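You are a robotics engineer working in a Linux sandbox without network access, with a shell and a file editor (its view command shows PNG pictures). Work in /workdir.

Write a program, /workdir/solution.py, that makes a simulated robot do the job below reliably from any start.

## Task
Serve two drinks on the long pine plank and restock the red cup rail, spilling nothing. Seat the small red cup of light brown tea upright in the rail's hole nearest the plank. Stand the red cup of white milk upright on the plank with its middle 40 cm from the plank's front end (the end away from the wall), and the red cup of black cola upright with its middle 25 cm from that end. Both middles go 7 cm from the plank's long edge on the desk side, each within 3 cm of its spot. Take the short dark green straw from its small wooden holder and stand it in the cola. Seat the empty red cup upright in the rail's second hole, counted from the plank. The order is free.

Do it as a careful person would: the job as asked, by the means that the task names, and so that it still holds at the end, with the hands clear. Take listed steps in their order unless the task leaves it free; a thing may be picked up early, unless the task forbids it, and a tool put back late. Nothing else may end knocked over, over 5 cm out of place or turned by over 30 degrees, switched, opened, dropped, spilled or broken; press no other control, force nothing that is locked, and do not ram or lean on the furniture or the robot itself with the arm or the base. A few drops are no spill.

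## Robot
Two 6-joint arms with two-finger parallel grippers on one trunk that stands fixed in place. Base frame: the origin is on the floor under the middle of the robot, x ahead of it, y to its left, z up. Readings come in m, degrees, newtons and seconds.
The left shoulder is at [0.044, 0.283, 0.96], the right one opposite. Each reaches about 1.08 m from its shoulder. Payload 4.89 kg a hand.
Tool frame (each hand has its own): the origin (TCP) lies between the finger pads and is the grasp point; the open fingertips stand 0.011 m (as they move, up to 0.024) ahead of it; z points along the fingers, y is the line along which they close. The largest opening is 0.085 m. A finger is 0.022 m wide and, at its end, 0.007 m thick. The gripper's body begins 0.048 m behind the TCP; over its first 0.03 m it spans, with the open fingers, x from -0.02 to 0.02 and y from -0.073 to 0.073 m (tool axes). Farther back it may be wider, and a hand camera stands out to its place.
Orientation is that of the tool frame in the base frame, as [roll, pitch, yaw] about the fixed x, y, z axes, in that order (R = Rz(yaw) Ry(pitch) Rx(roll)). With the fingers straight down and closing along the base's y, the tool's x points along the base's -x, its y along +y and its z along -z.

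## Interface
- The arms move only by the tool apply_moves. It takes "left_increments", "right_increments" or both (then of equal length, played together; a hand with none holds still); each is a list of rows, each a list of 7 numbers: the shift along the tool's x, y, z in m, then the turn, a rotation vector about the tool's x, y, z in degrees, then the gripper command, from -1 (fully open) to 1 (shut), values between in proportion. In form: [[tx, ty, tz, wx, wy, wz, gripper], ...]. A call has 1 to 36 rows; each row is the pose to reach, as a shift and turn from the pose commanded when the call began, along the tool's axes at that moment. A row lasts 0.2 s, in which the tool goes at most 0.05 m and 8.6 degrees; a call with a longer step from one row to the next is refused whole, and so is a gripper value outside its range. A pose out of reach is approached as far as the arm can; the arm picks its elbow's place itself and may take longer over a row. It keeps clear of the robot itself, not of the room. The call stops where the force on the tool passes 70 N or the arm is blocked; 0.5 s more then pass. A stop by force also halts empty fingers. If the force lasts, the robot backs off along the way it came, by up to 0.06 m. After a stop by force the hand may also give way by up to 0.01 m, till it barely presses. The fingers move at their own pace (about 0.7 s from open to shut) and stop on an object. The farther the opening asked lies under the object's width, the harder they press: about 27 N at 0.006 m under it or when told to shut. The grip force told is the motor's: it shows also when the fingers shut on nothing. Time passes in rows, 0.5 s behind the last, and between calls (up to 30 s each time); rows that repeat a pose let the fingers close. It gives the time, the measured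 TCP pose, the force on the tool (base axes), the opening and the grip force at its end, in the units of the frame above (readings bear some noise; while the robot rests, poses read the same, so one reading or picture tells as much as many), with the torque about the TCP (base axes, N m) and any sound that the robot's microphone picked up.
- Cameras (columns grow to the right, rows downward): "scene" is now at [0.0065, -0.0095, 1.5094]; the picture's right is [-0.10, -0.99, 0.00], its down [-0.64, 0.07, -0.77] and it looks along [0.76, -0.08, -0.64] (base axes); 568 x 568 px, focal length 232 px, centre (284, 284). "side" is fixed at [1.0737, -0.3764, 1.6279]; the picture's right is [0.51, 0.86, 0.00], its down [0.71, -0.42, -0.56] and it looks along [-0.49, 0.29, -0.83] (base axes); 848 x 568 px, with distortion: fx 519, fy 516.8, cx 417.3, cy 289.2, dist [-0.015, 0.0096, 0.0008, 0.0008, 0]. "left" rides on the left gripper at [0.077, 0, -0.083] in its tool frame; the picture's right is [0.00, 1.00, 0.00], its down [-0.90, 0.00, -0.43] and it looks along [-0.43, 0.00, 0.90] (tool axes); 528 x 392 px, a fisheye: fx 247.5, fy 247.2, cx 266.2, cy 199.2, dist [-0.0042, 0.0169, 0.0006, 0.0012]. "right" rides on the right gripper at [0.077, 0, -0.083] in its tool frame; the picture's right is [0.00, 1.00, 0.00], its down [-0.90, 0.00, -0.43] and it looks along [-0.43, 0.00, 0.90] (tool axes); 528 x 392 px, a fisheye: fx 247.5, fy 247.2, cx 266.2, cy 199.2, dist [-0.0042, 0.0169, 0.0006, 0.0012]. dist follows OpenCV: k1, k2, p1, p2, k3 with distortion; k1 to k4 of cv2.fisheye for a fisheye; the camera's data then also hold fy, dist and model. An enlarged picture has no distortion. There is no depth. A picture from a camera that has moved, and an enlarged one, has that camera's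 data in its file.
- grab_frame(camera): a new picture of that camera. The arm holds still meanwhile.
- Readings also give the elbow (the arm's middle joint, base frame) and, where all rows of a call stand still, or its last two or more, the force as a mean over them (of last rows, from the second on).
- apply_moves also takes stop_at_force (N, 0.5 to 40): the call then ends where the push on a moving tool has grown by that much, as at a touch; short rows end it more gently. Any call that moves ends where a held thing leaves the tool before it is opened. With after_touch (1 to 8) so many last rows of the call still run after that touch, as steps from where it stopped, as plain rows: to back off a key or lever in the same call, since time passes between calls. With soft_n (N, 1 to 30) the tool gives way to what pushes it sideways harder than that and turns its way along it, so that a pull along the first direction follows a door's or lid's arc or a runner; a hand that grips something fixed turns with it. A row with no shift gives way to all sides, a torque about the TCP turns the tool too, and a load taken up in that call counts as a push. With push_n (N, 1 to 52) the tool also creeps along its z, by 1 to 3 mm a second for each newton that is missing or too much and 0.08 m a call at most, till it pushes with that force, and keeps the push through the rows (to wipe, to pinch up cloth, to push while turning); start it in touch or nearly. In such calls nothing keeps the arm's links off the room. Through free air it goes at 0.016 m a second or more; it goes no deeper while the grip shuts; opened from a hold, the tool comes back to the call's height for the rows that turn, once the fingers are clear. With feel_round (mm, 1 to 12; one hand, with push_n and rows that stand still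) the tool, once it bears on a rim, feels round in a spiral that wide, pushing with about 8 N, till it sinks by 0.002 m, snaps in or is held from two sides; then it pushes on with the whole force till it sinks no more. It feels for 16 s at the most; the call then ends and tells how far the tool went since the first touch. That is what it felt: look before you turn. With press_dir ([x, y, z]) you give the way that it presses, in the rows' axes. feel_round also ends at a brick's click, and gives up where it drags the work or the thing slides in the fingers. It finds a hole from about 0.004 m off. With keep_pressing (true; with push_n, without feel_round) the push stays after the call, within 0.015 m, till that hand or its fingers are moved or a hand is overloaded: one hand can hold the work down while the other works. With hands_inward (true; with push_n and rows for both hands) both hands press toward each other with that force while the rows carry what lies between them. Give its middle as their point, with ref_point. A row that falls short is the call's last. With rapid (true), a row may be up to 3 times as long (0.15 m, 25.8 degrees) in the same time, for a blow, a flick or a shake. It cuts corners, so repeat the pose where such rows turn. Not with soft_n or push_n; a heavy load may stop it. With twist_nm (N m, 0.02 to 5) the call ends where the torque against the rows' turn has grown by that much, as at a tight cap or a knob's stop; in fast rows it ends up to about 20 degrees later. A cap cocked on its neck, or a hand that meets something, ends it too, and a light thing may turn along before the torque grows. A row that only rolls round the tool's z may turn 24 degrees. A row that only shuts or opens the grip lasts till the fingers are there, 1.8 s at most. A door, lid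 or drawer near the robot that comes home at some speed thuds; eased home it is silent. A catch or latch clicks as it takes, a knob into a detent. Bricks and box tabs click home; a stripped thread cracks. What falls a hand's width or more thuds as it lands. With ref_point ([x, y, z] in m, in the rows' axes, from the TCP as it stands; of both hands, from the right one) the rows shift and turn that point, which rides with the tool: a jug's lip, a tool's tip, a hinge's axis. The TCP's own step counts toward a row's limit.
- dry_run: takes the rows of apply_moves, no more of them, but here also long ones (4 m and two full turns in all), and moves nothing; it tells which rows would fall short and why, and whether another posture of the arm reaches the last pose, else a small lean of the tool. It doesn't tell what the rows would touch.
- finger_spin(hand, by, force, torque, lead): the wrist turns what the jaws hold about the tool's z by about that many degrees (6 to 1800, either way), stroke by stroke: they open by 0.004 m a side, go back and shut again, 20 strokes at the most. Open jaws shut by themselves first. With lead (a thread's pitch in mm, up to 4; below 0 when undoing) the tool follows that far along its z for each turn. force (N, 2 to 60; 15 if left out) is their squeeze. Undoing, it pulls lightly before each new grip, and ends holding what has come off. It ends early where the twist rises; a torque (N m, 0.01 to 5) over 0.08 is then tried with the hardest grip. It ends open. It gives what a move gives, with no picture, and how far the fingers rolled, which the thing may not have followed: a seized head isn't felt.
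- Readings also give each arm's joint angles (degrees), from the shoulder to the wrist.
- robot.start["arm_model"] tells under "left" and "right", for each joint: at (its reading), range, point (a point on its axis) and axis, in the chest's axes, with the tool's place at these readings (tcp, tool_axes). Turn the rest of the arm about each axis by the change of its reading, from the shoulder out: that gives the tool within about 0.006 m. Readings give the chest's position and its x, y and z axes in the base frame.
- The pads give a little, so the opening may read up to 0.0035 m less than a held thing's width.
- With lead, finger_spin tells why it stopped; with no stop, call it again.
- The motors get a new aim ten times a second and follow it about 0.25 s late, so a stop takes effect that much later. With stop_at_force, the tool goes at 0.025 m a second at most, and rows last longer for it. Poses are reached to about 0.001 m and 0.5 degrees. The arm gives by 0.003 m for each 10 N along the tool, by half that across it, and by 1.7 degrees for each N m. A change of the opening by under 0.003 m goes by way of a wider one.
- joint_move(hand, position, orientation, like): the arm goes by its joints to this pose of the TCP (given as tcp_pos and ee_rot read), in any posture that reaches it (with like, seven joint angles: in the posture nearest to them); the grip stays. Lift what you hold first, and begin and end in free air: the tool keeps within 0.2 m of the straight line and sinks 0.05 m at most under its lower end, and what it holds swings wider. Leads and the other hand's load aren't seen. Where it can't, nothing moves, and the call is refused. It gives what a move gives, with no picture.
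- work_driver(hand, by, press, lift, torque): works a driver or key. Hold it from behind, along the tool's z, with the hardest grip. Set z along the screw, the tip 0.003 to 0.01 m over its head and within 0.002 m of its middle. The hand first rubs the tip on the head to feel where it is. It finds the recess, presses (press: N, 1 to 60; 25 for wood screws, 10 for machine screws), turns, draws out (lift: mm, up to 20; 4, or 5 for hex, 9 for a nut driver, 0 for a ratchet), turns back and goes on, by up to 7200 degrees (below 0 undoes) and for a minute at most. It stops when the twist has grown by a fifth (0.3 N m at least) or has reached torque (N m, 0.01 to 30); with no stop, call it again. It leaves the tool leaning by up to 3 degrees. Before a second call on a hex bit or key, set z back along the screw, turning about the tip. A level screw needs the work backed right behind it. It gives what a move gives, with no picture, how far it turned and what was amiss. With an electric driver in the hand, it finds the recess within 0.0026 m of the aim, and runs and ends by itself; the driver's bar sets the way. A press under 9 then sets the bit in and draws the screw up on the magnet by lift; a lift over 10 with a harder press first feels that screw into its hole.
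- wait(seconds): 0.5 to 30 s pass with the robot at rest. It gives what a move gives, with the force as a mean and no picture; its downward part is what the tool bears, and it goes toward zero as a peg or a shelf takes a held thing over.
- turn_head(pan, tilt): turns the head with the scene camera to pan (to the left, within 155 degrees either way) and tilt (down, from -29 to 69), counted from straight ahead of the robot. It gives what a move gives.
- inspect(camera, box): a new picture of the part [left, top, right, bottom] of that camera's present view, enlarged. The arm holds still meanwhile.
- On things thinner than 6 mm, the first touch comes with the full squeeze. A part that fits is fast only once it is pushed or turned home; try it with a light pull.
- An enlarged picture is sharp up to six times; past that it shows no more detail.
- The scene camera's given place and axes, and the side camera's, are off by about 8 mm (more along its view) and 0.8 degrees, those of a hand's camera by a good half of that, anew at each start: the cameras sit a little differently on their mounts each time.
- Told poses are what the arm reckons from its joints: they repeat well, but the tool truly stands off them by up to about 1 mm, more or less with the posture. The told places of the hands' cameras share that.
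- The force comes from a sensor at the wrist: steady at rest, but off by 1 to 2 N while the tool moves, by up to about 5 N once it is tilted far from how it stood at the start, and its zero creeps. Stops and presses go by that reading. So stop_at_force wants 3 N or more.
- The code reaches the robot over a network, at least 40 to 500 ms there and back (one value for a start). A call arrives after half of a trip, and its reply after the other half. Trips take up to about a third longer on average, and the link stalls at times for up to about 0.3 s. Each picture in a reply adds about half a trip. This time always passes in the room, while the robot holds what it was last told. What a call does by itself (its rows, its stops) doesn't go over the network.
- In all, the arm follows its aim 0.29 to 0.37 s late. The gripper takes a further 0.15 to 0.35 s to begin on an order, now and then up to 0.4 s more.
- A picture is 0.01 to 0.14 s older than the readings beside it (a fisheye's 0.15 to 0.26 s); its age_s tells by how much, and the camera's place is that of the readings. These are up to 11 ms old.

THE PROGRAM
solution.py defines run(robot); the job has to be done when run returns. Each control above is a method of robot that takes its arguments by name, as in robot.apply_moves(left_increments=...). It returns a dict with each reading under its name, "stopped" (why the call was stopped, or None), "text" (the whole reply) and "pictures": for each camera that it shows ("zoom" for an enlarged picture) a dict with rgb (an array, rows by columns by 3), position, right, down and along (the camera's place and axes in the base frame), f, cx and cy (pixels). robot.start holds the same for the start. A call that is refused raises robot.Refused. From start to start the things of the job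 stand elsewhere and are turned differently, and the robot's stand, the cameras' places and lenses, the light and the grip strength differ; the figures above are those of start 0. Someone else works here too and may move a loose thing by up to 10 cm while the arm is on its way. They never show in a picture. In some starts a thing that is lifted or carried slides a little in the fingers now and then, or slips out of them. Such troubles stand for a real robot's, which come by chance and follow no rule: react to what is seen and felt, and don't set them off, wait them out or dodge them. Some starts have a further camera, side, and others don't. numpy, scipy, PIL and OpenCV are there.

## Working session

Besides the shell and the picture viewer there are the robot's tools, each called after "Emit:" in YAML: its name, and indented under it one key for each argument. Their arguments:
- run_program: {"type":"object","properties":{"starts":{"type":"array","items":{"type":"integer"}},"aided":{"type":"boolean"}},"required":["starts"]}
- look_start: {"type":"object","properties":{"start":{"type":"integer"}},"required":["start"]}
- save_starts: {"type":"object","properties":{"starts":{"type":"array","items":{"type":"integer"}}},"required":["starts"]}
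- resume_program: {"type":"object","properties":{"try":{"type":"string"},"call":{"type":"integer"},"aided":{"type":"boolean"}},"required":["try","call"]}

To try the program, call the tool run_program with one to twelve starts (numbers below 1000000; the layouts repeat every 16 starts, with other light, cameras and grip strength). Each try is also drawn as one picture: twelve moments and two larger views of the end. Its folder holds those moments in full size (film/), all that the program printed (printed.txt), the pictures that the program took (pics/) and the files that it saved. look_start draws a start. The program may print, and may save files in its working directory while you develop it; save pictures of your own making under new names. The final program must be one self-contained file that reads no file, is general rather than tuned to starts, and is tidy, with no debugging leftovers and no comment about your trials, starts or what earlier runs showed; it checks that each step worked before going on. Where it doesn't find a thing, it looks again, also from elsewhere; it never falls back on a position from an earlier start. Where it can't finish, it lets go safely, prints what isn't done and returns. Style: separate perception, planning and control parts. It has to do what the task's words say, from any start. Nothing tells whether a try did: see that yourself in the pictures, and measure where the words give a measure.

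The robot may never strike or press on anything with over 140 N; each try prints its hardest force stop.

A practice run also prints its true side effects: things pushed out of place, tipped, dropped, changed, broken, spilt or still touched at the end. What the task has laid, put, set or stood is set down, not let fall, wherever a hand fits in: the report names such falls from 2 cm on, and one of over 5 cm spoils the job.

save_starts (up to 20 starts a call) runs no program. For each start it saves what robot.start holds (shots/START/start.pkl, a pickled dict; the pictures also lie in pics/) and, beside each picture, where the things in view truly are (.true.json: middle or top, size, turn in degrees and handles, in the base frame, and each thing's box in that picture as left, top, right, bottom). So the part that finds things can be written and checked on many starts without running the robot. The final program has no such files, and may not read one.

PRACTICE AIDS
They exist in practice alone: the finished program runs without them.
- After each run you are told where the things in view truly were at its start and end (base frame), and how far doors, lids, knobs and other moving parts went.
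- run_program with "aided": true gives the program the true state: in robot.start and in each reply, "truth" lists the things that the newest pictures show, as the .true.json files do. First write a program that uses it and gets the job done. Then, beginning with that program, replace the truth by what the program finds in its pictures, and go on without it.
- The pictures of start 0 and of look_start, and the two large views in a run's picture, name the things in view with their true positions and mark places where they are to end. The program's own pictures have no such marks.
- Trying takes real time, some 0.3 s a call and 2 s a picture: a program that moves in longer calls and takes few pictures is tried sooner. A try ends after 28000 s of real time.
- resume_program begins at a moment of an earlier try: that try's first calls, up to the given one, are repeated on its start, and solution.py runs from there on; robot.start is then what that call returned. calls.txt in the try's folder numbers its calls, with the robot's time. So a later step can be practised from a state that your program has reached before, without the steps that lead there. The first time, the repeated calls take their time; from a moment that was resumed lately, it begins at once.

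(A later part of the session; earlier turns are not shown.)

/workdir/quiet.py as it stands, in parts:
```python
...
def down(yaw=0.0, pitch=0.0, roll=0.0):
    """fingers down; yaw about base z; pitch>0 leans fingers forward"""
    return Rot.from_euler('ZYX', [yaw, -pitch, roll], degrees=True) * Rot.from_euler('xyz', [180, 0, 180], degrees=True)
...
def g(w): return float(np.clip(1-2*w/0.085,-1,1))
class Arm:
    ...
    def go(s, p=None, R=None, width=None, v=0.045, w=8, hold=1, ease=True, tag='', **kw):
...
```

Emit:
run_program:
  starts: [1,15,0]
  aided: true

```text
start 1: the program ran to its end; ended at 332 s after 201 calls; force stops 0; side effects: cup broken; picture: runs/009_start1/film.png
truly, at the start (base frame, m): blue-marked cup middle [0.649, -0.148, 0.832], turned 139.0 degrees; fourth cup rail hole top [0.567, -0.065, 0.775], turned -90.0 degrees; cup middle [0.569, 0.028, 0.799], turned 10.0 degrees; serving plank top [0.8, -0.18, 0.808], turned -90.0 degrees; cup middle [0.563, 0.116, 0.799], turned -40.0 degrees; short stirring straw middle [0.671, 0.225, 0.791], turned -50.0 degrees; cup middle [0.754, 0.077, 0.774], turned -37.0 degrees; third cup rail hole top [0.569, 0.028, 0.775], turned -90.0 degrees; straw holder middle [0.668, 0.229, 0.764], turned -50.0 degrees; barrel connector middle [0.892, 0.298, 0.755], turned -115.0 degrees; usb connector middle [0.888, 0.253, 0.755], turned -74.0 degrees
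truly, at the end (base frame, m): blue-marked cup middle [0.649, -0.148, 0.832], turned 139.0 degrees; fourth cup rail hole top [0.567, -0.065, 0.775], turned -90.0 degrees; cup middle [0.569, 0.028, 0.799], turned 11.0 degrees; serving plank top [0.8, -0.18, 0.808], turned -90.0 degrees; cup middle [0.563, 0.116, 0.799], turned -39.0 degrees; short stirring straw middle [0.671, 0.225, 0.791], turned -50.0 degrees; cup middle [0.754, 0.077, 0.774], turned -37.0 degrees; third cup rail hole top [0.569, 0.028, 0.775], turned -90.0 degrees; straw holder middle [0.668, 0.229, 0.764], turned -50.0 degrees; usb connector middle [0.888, 0.253, 0.755], turned -74.0 degrees; barrel connector middle [0.892, 0.298, 0.755], turned -115.0 degrees; glass bowl middle [1.115, 0.203, 0.793], turned -90.0 degrees; foam bowl middle [1.16, -0.006, 0.773], turned -90.0 degrees; measuring spoon middle [1.144, -0.119, 0.859], turned 86.0 degrees

start 15: the program ran to its end; ended at 431 s after 261 calls; force stops 0; side effects: none; picture: runs/009_start15/film.png
truly, at the start (base frame, m): blue-marked cup middle [0.542, -0.143, 0.832], turned 74.0 degrees; fourth cup rail hole top [0.467, -0.065, 0.775], turned -90.0 degrees; cup middle [0.469, 0.028, 0.799], turned 10.0 degrees; serving plank top [0.7, -0.18, 0.808], turned -90.0 degrees; cup middle [0.463, 0.116, 0.799], turned -40.0 degrees; short stirring straw middle [0.571, 0.225, 0.791], turned -50.0 degrees; cup middle [0.68, 0.07, 0.774], turned -90.0 degrees; third cup rail hole top [0.469, 0.028, 0.775], turned -90.0 degrees; straw holder middle [0.568, 0.229, 0.764], turned -50.0 degrees
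truly, at the end (base frame, m): blue-marked cup middle [0.542, -0.143, 0.832], turned 74.0 degrees; fourth cup rail hole top [0.467, -0.065, 0.775], turned -90.0 degrees; cup middle [0.469, 0.028, 0.799], turned 11.0 degrees; serving plank top [0.7, -0.18, 0.808], turned -90.0 degrees; cup middle [0.463, 0.116, 0.799], turned -39.0 degrees; short stirring straw middle [0.571, 0.225, 0.791], turned -50.0 degrees; cup middle [0.68, 0.07, 0.774], turned -90.0 degrees; third cup rail hole top [0.469, 0.028, 0.775], turned -90.0 degrees; straw holder middle [0.568, 0.229, 0.764], turned -50.0 degrees; usb connector middle [0.788, 0.253, 0.755], turned -74.0 degrees; barrel connector middle [0.792, 0.298, 0.755], turned -115.0 degrees; glass bowl middle [1.015, 0.203, 0.793], turned -90.0 degrees; foam bowl middle [1.06, -0.006, 0.773], turned -90.0 degrees; measuring spoon middle [1.044, -0.119, 0.859], turned 86.0 degrees; spoon rest middle [1.042, -0.171, 0.834], turned -107.0 degrees

start 0: the program ran to its end; ended at 442 s after 261 calls; force stops 0; side effects: none; picture: runs/009_start0/film.png
truly, at the start (base frame, m): blue-marked cup middle [0.601, -0.274, 0.832], turned -116.0 degrees; fourth cup rail hole top [0.567, -0.115, 0.775], turned -90.0 degrees; cup middle [0.569, -0.022, 0.799], turned 10.0 degrees; serving plank top [0.8, -0.23, 0.808], turned -90.0 degrees; cup middle [0.563, 0.066, 0.799], turned -40.0 degrees; short stirring straw middle [0.671, 0.175, 0.791], turned -50.0 degrees; cup middle [0.726, 0.007, 0.774], turned 129.0 degrees; third cup rail hole top [0.569, -0.022, 0.775], turned -90.0 degrees; straw holder middle [0.668, 0.179, 0.764], turned -50.0 degrees
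truly, at the end (base frame, m): blue-marked cup middle [0.6, -0.274, 0.832], turned -116.0 degrees; fourth cup rail hole top [0.567, -0.115, 0.775], turned -90.0 degrees; cup middle [0.569, -0.022, 0.799], turned 11.0 degrees; serving plank top [0.8, -0.23, 0.808], turned -90.0 degrees; cup middle [0.563, 0.066, 0.799], turned -40.0 degrees; short stirring straw middle [0.671, 0.175, 0.791], turned -50.0 degrees; cup middle [0.725, 0.007, 0.774], turned 129.0 degrees; third cup rail hole top [0.569, -0.022, 0.775], turned -90.0 degrees; straw holder middle [0.668, 0.179, 0.764], turned -50.0 degrees; usb connector middle [0.888, 0.203, 0.755], turned -74.0 degrees; barrel connector middle [0.892, 0.248, 0.755], turned -115.0 degrees; glass bowl middle [1.115, 0.153, 0.793], turned -90.0 degrees
```

```bash
cd /workdir; cat runs/009*/printed.txt | sed 's/  */ /g'
```

```text
0 44.3: t0 45.9/6.3 t31 45.9/5.7 | t98 last 45.9/6.7
1 42: t0 44.0/6.4 | t98 last 44.0/7.5
2 46.5: t0 47.1/0.9 | t98 last 47.1/1.5
3 45.5: t0 46.8/1.1 t44 46.8/2.2 | t97 last 46.8/1.7
 
0 46.5: t0 47.4/2.5 | t94 last 47.4/2.9
1 45.5: t0 46.1/0.0 CRACK | t0 last 46.1/0.0
2 44.3: t0 45.4/5.8 | t94 last 45.4/6.6
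3 42: t0 44.2/9.6 t2 44.2/7.4 t3 44.2/7.2 t74 44.2/7.8 | t94 last 44.2/6.9
 
0 45.5: t0 47.5/5.2 | t95 last 47.5/5.8
1 44.3: t0 45.9/4.4 t36 45.9/3.9 t89 45.9/4.1 | t95 last 45.9/4.3
2 42: t0 44.3/8.9 | t95 last 44.3/9.0
3 46.5: t0 47.3/1.4 | t95 last 47.3/1.3
 
```

```bash
cd /workdir; cat > exp.py <<'E'
def run(robot):
    st={'last':robot.start}
    L,R=Arm(robot,'left',st),Arm(robot,'right',st)
    def cups():
        T=st['last']['truth']; T=T['things'] if isinstance(T,dict) else T
        return [t for t in T if t['name'].endswith('cup')]
    k0=KEYS.index(int(cups()[0]['yaw']))
    rng=np.random.default_rng(k0)
    L.go([0.42,0.52,1.15],down())
    for k in range(4):
        pitch,depth,wo,wc=S[(k+k0)%len(S)]
        top=lambda: np.array(cups()[k]['centre'])+[0,0,0.0235]
        for _ in range(3):
            c=top(); R.go([*c[:2],0.93],down(90,pitch),width=wo/1000); R.go(c+[0,0,0.035])
            if np.linalg.norm(top()-c)<0.003: break
        R.go(c-[0,0,depth/1000])
        s=f"{k} {pitch,depth,wo,wc}:"; seen=[]
        for n in range(N):
            o1=R.go(top()-[*rng.normal(0,0.0007,2),depth/1000],down(90+rng.uniform(-8,8),pitch),hold=0,ease=False)
            up=R.R.inv().apply([0,0,1])
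            o=robot.apply_moves(right_increments=[[*map(float,up*z),0,0,0,g(wc/1000)] for z in (0,0,0,0.002,0.005,0.002,0)])
            w,f=o['right_gripper_width']*1000,o['right_finger_force']
            o2=st['last']=robot.apply_moves(right_increments=[[0,0,0,0,0,0,g(wo/1000)]])
            odd=len(seen)>0 and f<0.45*np.median([b for a,b in seen[-5:]])
            if n<2 or odd or n%25==0: s+=f" #{n} {w:.1f}/{f:.0f}"
            seen.append((w,f))
            if o['stopped']: s+=o['stopped']
            if any('heard' in x for x in (o,o1,o2)): s+=' CRACK'+str(['heard' in x for x in (o1,o,o2)]); break
            if odd: s+=' DENT'; break
        print(s,f"| n={n+1} last",[f'{a:.1f}/{b:.0f}' for a,b in seen[-3:]])
        R.go([*c[:2],0.93])
    print(' '*3000)
E
(cat quiet.py; echo "KEYS=[10,-142,-116,139];N=80;S=[(0,1.5,70,43),(0,8,70,43),(0,1.5,70,42),(0,8,70,42)]"; cat exp.py) > solution.py
```

```text
(no output)
```

Emit:
run_program:
  starts: [3,12,0,1]
  aided: true

```text
start 3: the program ran to its end; ended at 873 s after 479 calls; force stops 0; side effects: cup broken; cup broken; picture: runs/010_start3/film.png
truly, at the start (base frame, m): blue-marked cup middle [0.543, -0.176, 0.832], turned 10.0 degrees; fourth cup rail hole top [0.467, -0.065, 0.775], turned -90.0 degrees; cup middle [0.469, 0.028, 0.799], turned 10.0 degrees; serving plank top [0.7, -0.18, 0.808], turned -90.0 degrees; cup middle [0.463, 0.116, 0.799], turned -40.0 degrees; short stirring straw middle [0.571, 0.225, 0.791], turned -50.0 degrees; cup middle [0.643, 0.068, 0.774], turned -80.0 degrees; third cup rail hole top [0.469, 0.028, 0.775], turned -90.0 degrees; straw holder middle [0.568, 0.229, 0.764], turned -50.0 degrees; tripod head knob middle [0.973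, -0.332, 0.803], turned to 0.0 degrees (shut 0.0, open 270.0); tripod head plate middle [0.996, -0.395, 0.833], turned to 0.0 degrees (shut 0.0, open 180.0); usb connector middle [0.788, 0.253, 0.755], turned -74.0 degrees; tripod head middle [0.985, -0.374, 0.815], turned -94.0 degrees; barrel connector middle [0.792, 0.298, 0.755], turned -115.0 degrees
truly, at the end (base frame, m): blue-marked cup middle [0.539, -0.172, 0.832], turned 14.0 degrees; fourth cup rail hole top [0.467, -0.065, 0.775], turned -90.0 degrees; cup middle [0.467, 0.027, 0.799], turned 17.0 degrees; serving plank top [0.7, -0.18, 0.808], turned -90.0 degrees; cup middle [0.46, 0.117, 0.799], turned -43.0 degrees; short stirring straw middle [0.571, 0.225, 0.791], turned -50.0 degrees; cup middle [0.635, 0.067, 0.774], turned -88.0 degrees; third cup rail hole top [0.469, 0.028, 0.775], turned -90.0 degrees; straw holder middle [0.568, 0.229, 0.764], turned -50.0 degrees; usb connector middle [0.788, 0.253, 0.755], turned -74.0 degrees; barrel connector middle [0.792, 0.298, 0.755], turned -115.0 degrees; glass bowl middle [1.015, 0.203, 0.793], turned -90.0 degrees
truly, parts that move: tripod head knob turns from 0 (shut) to 270 (open) degrees: 0 at the start, 0 to 0 on the way, 0 at the end; tripod head plate turns from 0 (shut) to 180 (open) degrees: 0 at the start, 0 to 0 on the way, 0 at the end

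start 12: the program ran to its end; ended at 1579 s after 878 calls; force stops 0; side effects: cup broken; picture: runs/010_start12/film.png
truly, at the start (base frame, m): blue-marked cup middle [0.587, -0.209, 0.832], turned -142.0 degrees; fourth cup rail hole top [0.517, -0.065, 0.775], turned -90.0 degrees; cup middle [0.519, 0.028, 0.799], turned 10.0 degrees; serving plank top [0.75, -0.18, 0.808], turned -90.0 degrees; cup middle [0.513, 0.116, 0.799], turned -40.0 degrees; short stirring straw middle [0.621, 0.225, 0.791], turned -50.0 degrees; cup middle [0.68, 0.082, 0.774], turned 46.0 degrees; third cup rail hole top [0.519, 0.028, 0.775], turned -90.0 degrees; straw holder middle [0.618, 0.229, 0.764], turned -50.0 degrees; usb connector middle [0.838, 0.253, 0.755], turned -74.0 degrees; barrel connector middle [0.842, 0.298, 0.755], turned -115.0 degrees
truly, at the end (base frame, m): blue-marked cup middle [0.669, -0.209, 0.832], turned -146.0 degrees; fourth cup rail hole top [0.517, -0.065, 0.775], turned -90.0 degrees; cup middle [0.521, 0.027, 0.799], turned 2.0 degrees; serving plank top [0.75, -0.18, 0.808], turned -90.0 degrees; cup middle [0.515, 0.116, 0.799], turned -42.0 degrees; short stirring straw middle [0.621, 0.225, 0.791], turned -50.0 degrees; cup middle [0.73, 0.079, 0.774], turned 36.0 degrees; third cup rail hole top [0.519, 0.028, 0.775], turned -90.0 degrees; straw holder middle [0.618, 0.229, 0.764], turned -50.0 degrees; usb connector middle [0.838, 0.253, 0.755], turned -74.0 degrees; barrel connector middle [0.842, 0.298, 0.755], turned -115.0 degrees; glass bowl middle [1.065, 0.203, 0.793], turned -90.0 degrees
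truly, parts that move: tripod head plate turns from 0 (shut) to 180 (open) degrees: 0 at the start, 0 to 0 on the way, 0 at the end

start 0: the program ran to its end; ended at 1211 s after 688 calls; force stops 0; side effects: cup broken; cup broken; picture: runs/010_start0/film.png
truly, at the start (base frame, m): blue-marked cup middle [0.601, -0.274, 0.832], turned -116.0 degrees; fourth cup rail hole top [0.567, -0.115, 0.775], turned -90.0 degrees; cup middle [0.569, -0.022, 0.799], turned 10.0 degrees; serving plank top [0.8, -0.23, 0.808], turned -90.0 degrees; cup middle [0.563, 0.066, 0.799], turned -40.0 degrees; short stirring straw middle [0.671, 0.175, 0.791], turned -50.0 degrees; cup middle [0.726, 0.007, 0.774], turned 129.0 degrees; third cup rail hole top [0.569, -0.022, 0.775], turned -90.0 degrees; straw holder middle [0.668, 0.179, 0.764], turned -50.0 degrees
truly, at the end (base frame, m): blue-marked cup middle [0.597, -0.274, 0.832], turned -118.0 degrees; fourth cup rail hole top [0.567, -0.115, 0.775], turned -90.0 degrees; cup middle [0.566, -0.022, 0.799], turned 12.0 degrees; serving plank top [0.8, -0.23, 0.808], turned -90.0 degrees; cup middle [0.561, 0.066, 0.799], turned -36.0 degrees; short stirring straw middle [0.671, 0.175, 0.791], turned -50.0 degrees; cup middle [0.749, 0.016, 0.774], turned 121.0 degrees; third cup rail hole top [0.569, -0.022, 0.775], turned -90.0 degrees; straw holder middle [0.668, 0.179, 0.764], turned -50.0 degrees; usb connector middle [0.888, 0.203, 0.755], turned -74.0 degrees; barrel connector middle [0.892, 0.248, 0.755], turned -115.0 degrees; glass bowl middle [1.115, 0.153, 0.793], turned -90.0 degrees; foam bowl middle [1.16, -0.055, 0.773], turned -90.0 degrees; measuring spoon middle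 [1.144, -0.168, 0.859], turned 86.0 degrees; spoon rest middle [1.142, -0.221, 0.834], turned -106.0 degrees

start 1: the program ran to its end; ended at 492 s after 287 calls; force stops 0; side effects: cup broken; cup broken; cup broken; picture: runs/010_start1/film.png
truly, at the start (base frame, m): blue-marked cup middle [0.649, -0.148, 0.832], turned 139.0 degrees; fourth cup rail hole top [0.567, -0.065, 0.775], turned -90.0 degrees; cup middle [0.569, 0.028, 0.799], turned 10.0 degrees; serving plank top [0.8, -0.18, 0.808], turned -90.0 degrees; cup middle [0.563, 0.116, 0.799], turned -40.0 degrees; short stirring straw middle [0.671, 0.225, 0.791], turned -50.0 degrees; cup middle [0.754, 0.077, 0.774], turned -37.0 degrees; third cup rail hole top [0.569, 0.028, 0.775], turned -90.0 degrees; straw holder middle [0.668, 0.229, 0.764], turned -50.0 degrees; barrel connector middle [0.892, 0.298, 0.755], turned -115.0 degrees; usb connector middle [0.888, 0.253, 0.755], turned -74.0 degrees
truly, at the end (base frame, m): blue-marked cup middle [0.673, -0.148, 0.832], turned 142.0 degrees; fourth cup rail hole top [0.567, -0.065, 0.775], turned -90.0 degrees; cup middle [0.569, 0.027, 0.799], turned 12.0 degrees; serving plank top [0.8, -0.18, 0.808], turned -90.0 degrees; cup middle [0.563, 0.116, 0.799], turned -40.0 degrees; short stirring straw middle [0.671, 0.225, 0.791], turned -50.0 degrees; cup middle [0.756, 0.076, 0.774], turned -33.0 degrees; third cup rail hole top [0.569, 0.028, 0.775], turned -90.0 degrees; straw holder middle [0.668, 0.229, 0.764], turned -50.0 degrees; usb connector middle [0.888, 0.253, 0.755], turned -74.0 degrees; barrel connector middle [0.892, 0.298, 0.755], turned -115.0 degrees; glass bowl middle [1.115, 0.203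, 0.793], turned -90.0 degrees; foam bowl middle [1.16, -0.006, 0.773], turned -90.0 degrees; measuring spoon middle [1.144, -0.119, 0.859], turned 86.0 degrees
truly, parts that move: tripod head knob turns from 0 (shut) to 270 (open) degrees: 0 at the start, 0 to 0 on the way, 0 at the end
```

```bash
cd /workdir; cat runs/010*/printed.txt | sed 's/  */ /g'
```

```text
0 (0, 1.5, 70, 42): #0 45.9/14 #1 45.6/14 #25 45.9/14 #50 45.9/14 #75 45.6/14 | n=80 last ['45.6/11', '45.9/14', '45.6/13']
1 (0, 8, 70, 42): #0 44.3/8 #1 44.0/8 #21 41.8/0stopped in row 7 (right hand): the held thing left the tool; the commanded pose is now the measured one CRACK[False, True, False] | n=22 last ['44.0/6', '43.7/6', '41.8/0']
2 (0, 1.5, 70, 43): #0 45.3/8 #1 45.6/9 #25 45.3/7 #50 45.0/5 #75 45.0/6 | n=80 last ['45.0/6', '45.3/5', '45.3/7']
3 (0, 8, 70, 43): #0 45.6/8 #1 45.3/8 #25 45.3/6 #40 43.1/0stopped in row 7 (right hand): the held thing left the tool; the commanded pose is now the measured one CRACK[False, True, False] | n=41 last ['45.0/6', '44.3/5', '43.1/0']
 
0 (0, 8, 70, 42): #0 45.4/15 #1 45.1/12 #25 45.4/16 #50 45.1/13 #75 45.1/12 | n=80 last ['45.4/15', '45.4/15', '45.4/13']
1 (0, 1.5, 70, 43): #0 45.1/7 #1 45.1/6 #3 43.2/0stopped in row 7 (right hand): the held thing left the tool; the commanded pose is now the measured one CRACK[False, True, False] | n=4 last ['45.1/6', '44.8/7', '43.2/0']
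2 (0, 8, 70, 43): #0 45.1/7 #1 43.2/0stopped in row 7 (right hand): the held thing left the tool; the commanded pose is now the measured one CRACK[False, True, False] | n=2 last ['45.1/7', '43.2/0']
3 (0, 1.5, 70, 42): #0 44.5/10 #1 44.2/9stopped in row 7 (right hand): the held thing left the tool; the commanded pose is now the measured one CRACK[False, True, False] | n=4 last ['44.2/9', '44.2/8', '38.1/18']
 
0 (0, 8, 70, 43): #0 46.0/11 #1 45.5/9 #25 46.0/10 #50 45.5/8 #75 46.4/10 | n=80 last ['45.5/8', '46.4/10', '46.4/11']
1 (0, 1.5, 70, 42): #0 44.9/8 #1 44.4/9 #25 44.0/6 #50 44.4/7 #75 44.4/6 | n=80 last ['44.0/6', '44.4/7', '44.0/6']
2 (0, 8, 70, 42): #0 44.4/6 #1 44.0/5 #25 44.0/5 #46 42.9/2stopped in row 7 (right hand): the held thing left the tool; the commanded pose is now the measured one CRACK[False, True, False] | n=47 last ['44.0/5', '44.0/8', '42.9/2']
3 (0, 1.5, 70, 43): #0 45.5/6 #1 45.1/8 #25 45.1/8 #50 44.9/5 #75 45.5/6 | n=80 last ['45.1/6', '44.9/6', '44.9/6']
 
0 (0, 1.5, 70, 43): #0 46.0/12 #1 46.4/13 #25 46.0/12 #50 46.4/13 #75 46.0/12 | n=80 last ['45.6/10', '45.6/12', '46.0/12']
1 (0, 8, 70, 43): #0 46.0/8 #1 45.6/8 #25 45.2/7 #38 44.4/3stopped in row 7 (right hand): the held thing left the tool; the commanded pose is now the measured one DENT | n=39 last ['45.2/8', '44.8/7', '44.4/3']
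2 (0, 1.5, 70, 42): #0 44.4/8 #1 44.4/8 #6 41.6/0stopped in row 7 (right hand): the held thing left the tool; the commanded pose is now the measured one CRACK[False, True, False] | n=7 last ['43.6/8', '44.0/5', '41.6/0']
3 (0, 8, 70, 42): #0 44.4/8 #1 44.4/9stopped in row 7 (right hand): the held thing left the tool; the commanded pose is now the measured onestopped in row 6 (right hand): the held thing left the tool; the commanded pose is now the measured one #25 43.6/5 #27 42.8/2stopped in row 7 (right hand): the held thing left the tool; the commanded pose is now the measured one CRACK[False, True, False] | n=28 last ['43.6/5', '43.6/5', '42.8/2']
 
```

```bash
cd /workdir && ls && cat src/p1.py
```

```text
aided1.py
base.py
dump.py
exp.py
mont.py
pics
quiet.py
runs
shots
showlog.py
solution.py
src
start0
t1.py
t2.py
t3.py
v
from dataclasses import dataclass

import cv2
import numpy as np
from scipy import ndimage
from scipy.optimize import least_squares, linear_sum_assignment
from scipy.spatial.transform import Rotation

UP = np.array([0.0, 0.0, 1.0])

RIM_RADIUS = 0.0245
RIM_CREST = 0.0232
CUP_HEIGHT = 0.047
HOLE_RADIUS = 0.0205


def unit(vector):
    return vector / np.linalg.norm(vector, axis=-1, keepdims=True)


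def at_height(point, z):
    return np.array([point[0], point[1], z])


def flat_distance(a, b):
    return float(np.hypot(a[0] - b[0], a[1] - b[1]))


def compass(count):
    """Evenly spread horizontal unit vectors."""
    angles = np.linspace(0, 2 * np.pi, count, endpoint=False)
    return np.stack([np.cos(angles), np.sin(angles), np.zeros(count)], axis=1)


class View:
    """A picture and the geometry that ties its pixels to the base frame."""

    def __init__(self, picture, mount=np.zeros(6), gripper=None):
        self.rgb = picture["rgb"].astype(np.float32)
        self.focal = np.array([picture["f"], picture.get("fy", picture["f"])])
        self.middle = np.array([picture["cx"], picture["cy"]])
        self.fisheye = picture["dist"] if picture.get("model") == "fisheye" else None
        self.told_eye = np.array(picture["position"], float)
        self.told_axes = Rotation.from_matrix(
            np.transpose([picture["right"], picture["down"], picture["along"]])).as_matrix()
        self.gripper = gripper
        self.remount(mount)

    def remount(self, mount):
        """Correct the told camera pose by a shift and a turn in the camera's own axes."""
        self.eye = self.told_eye + self.told_axes @ mount[:3]
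        self.axes = self.told_axes @ Rotation.from_rotvec(mount[3:]).as_matrix()

    def project(self, points):
        local = (points - self.eye) @ self.axes
        if self.fisheye is None:
            return self.middle + self.focal * local[..., :2] / np.maximum(local[..., 2:], 1e-3)
        side = np.maximum(np.linalg.norm(local[..., :2], axis=-1, keepdims=True), 1e-9)
        angle = np.arctan2(side, local[..., 2:])
        bent = angle * np.polyval([*self.fisheye[::-1], 1.0], angle ** 2)
        return self.middle + self.focal * local[..., :2] * bent / side

    def colours(self, points):
        """Colours seen towards a 2-D grid of points."""
        pixels = self.project(points).astype(np.float32)
        return cv2.remap(self.rgb, pixels, None, cv2.INTER_LINEAR)

    def shows(self, points):
        """Whether points lie inside the picture and are not behind the gripper."""
        pixels = self.project(points)
        inside = np.all((pixels > 1) & (pixels < np.array(self.rgb.shape[1::-1]) - 2), axis=-1)
        if self.fisheye is not None:
            inside &= np.linalg.norm((pixels - self.middle) / self.focal, axis=-1) < 1.1
        if self.gripper is not None:
            inside &= ~self.gripper.hides(self.eye, points)
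        return inside

    def slide(self, point, z):
        """The point at height z on the line of sight through `point`."""
        return self.eye + (point - self.eye) * (z - self.eye[2]) / (point[2] - self.eye[2])


@dataclass
class Gripper:
    """Pose and opening of the gripper at the moment of a picture."""
    position: np.ndarray
    axes: np.ndarray
    opening: float

    def hides(self, eye, points):
        eye = (eye - self.position) @ self.axes
        sight = (points - self.position) @ self.axes - eye
        hidden = np.zeros(points.shape[:-1], bool)
        for face in (0.013, -0.013):
            share = (face - eye[0]) / np.minimum(sight[..., 0], -1e-6)
            across = np.abs(eye[1] + share * sight[..., 1]) - self.opening / 2
            depth = eye[2] + share * sight[..., 2]
            pad = (depth < fingertip_reach(self.opening) + 0.002) & (across > -0.001) & (across < 0.012)
            links = (depth < -0.005) & (across > -0.001) & (across < 0.05)
            hidden |= (share < 1) & (pad | links | (depth < -0.04))
        return hidden


def fingertip_reach(opening):
    """How far the fingertips stand ahead of the TCP at this opening."""
    return 0.024 - 0.013 * (opening / 0.085) ** 2.5


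class Plan:
    """A view redrawn as seen from straight above, on the horizontal plane through `centre`."""

    def __init__(self, view, centre, reach, step=0.001):
        ticks = np.arange(-reach, reach, step)
        x, y = np.meshgrid(centre[0] + ticks, centre[1] + ticks, indexing="ij")
        self.step = step
        self.points = np.stack([x, y, np.full_like(x, centre[2])], axis=-1)
        self.valid = view.shows(self.points)
        self.rgb = view.colours(self.points)


def whiteness(rgb):
    """High on the cups' white rims, low on wood, red paint and dark things."""
    return rgb[..., 2] - 0.5 * rgb[..., 0]


def redness(rgb):
    """Over 0.4 on the rail and the cups' walls, near zero on wood and grey."""
    red, green, blue = np.moveaxis(rgb, -1, 0)
    return (red - green - np.abs(green - blue)) / (red + 25)


def disc(radius):
    size = 2 * int(round(radius)) + 1
    return cv2.getStructuringElement(cv2.MORPH_ELLIPSE, (size, size))


@dataclass
class Ring:
    """A horizontal circle found in one view; its distance follows from its apparent size."""
    view: View
    centre: np.ndarray
    support: float


def rim_crest(rgb, blur):
    return -ndimage.gaussian_filter1d(whiteness(rgb), blur, axis=1, order=2, mode="nearest") * blur ** 2 / 2.0


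def paint_edge(rgb, blur):
    return ndimage.gaussian_filter1d(redness(rgb), blur, axis=1, order=1, mode="nearest") * blur / 0.04


def trace_ring(view, guess, radius, response):
    """Fit a horizontal circle of known radius to the peaks of `response` along its spokes."""
    spokes = compass(72)
    design = np.column_stack([spokes[:, :2], np.ones(len(spokes))])
    offsets = np.arange(-0.007, 0.007, 0.0001)
    centre = np.array(guess, float)
    for window in (0.0035, 0.002, 0.0015, 0.0015):
        points = centre + spokes[:, None] * (radius + offsets)[None, :, None]
        seen = view.shows(centre + spokes * radius)
        strength = response(view.colours(points), 9)
        peaks = (strength == ndimage.maximum_filter1d(strength, 5, axis=1)) & (np.abs(offsets) <= window)
        strength = np.where(peaks, strength, 0)
        found = offsets[strength.argmax(axis=1)]
        usable = seen & (strength.max(axis=1) > 1)
        if usable.mean() < 0.4:
            return None
        misfit = found - np.median(found[usable])
        for scale in (0.003, 0.0015, 0.0008, 0.0005, 0.0005):
            weight = usable / (1 + (misfit / scale) ** 2)
            fit = np.linalg.lstsq(design * weight[:, None], found * weight, rcond=None)[0]
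            misfit = found - design @ fit
        centre = view.eye + (centre + [fit[0], fit[1], 0] - view.eye) * radius / (radius + fit[2])
    return Ring(view, centre, float(np.mean(usable & (np.abs(misfit) < 0.0007))))


def find_rims(view, around, reach, heights):
    """Rims of upright cups within `reach` of a point, between two heights."""
    plan = Plan(view, view.slide(around, np.mean(heights)), reach + 0.04, 0.00125)
    crest = cv2.morphologyEx(cv2.GaussianBlur(whiteness(plan.rgb), (0, 0), 0.6), cv2.MORPH_TOPHAT, disc(3))
    crest = crest / (cv2.dilate(crest, disc(3)) + 8) * plan.valid
    drop = view.eye[2] - np.mean(heights)
    smallest, largest = (RIM_CREST / plan.step * drop / max(view.eye[2] - z, 0.05) for z in heights)
    radii = np.arange(smallest - 0.5, largest + 1)
    ticks = np.arange(-int(largest) - 6, int(largest) + 7)
    distance = np.hypot(*np.meshgrid(ticks, ticks))
    scores = []
    for radius in radii:
        on, off = (np.exp(-(distance - r) ** 2) for r in (radius, radius + 3))
        scores.append(cv2.filter2D(crest, -1, on / on.sum() - off / off.sum()))
    best, which = np.max(scores, axis=0), np.argmax(scores, axis=0)
    rims = []
    for spot in map(tuple, np.argwhere((best > 0.2) & (best == cv2.dilate(best, np.ones((31, 31)))))):
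        guess = view.eye + (plan.points[spot] - view.eye) * RIM_CREST / (radii[which[spot]] * plan.step)
        ring = trace_ring(view, guess, RIM_CREST, rim_crest)
        if ring and ring.support > 0.6 and flat_distance(ring.centre, around) < reach + 0.01:
            ring.score = best[spot]
            rims.append(ring)
    return rims


def red_patches(plan):
    """Masks of the red regions of a plan, the largest first."""
    red = (redness(cv2.GaussianBlur(plan.rgb, (0, 0), 0.8)) > 0.35) & plan.valid
    labels, count = ndimage.label(ndimage.binary_opening(red))
    areas = np.bincount(labels.ravel())[1:]
    return [labels == index + 1 for index in np.argsort(-areas)[:6]]


def find_holes(view, around, reach):
    """Free holes of the rail; `around` lies at about the height of the rail's top."""
    plan = Plan(view, around, reach + 0.04, 0.00125)
    holes = []
    for patch in red_patches(plan)[:1]:
        labels, count = ndimage.label(ndimage.binary_opening(
            ndimage.binary_fill_holes(ndimage.binary_closing(patch, iterations=2)) & ~patch, iterations=3))
        for index in range(1, count + 1):
            blob = labels == index
            radius = plan.step * np.sqrt(blob.sum() / np.pi)
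            red, _, blue = np.mean(plan.rgb[blob], axis=0)
            if not 0.7 < radius / HOLE_RADIUS < 1.4 or blue > 0.7 * red:
                continue
            guess = view.eye + (plan.points[blob].mean(axis=0) - view.eye) * HOLE_RADIUS / radius
            ring = trace_ring(view, guess, HOLE_RADIUS, paint_edge)
            if ring and ring.support > 0.6:
                ring.score = blue / red
                holes.append(ring)
    return holes
```

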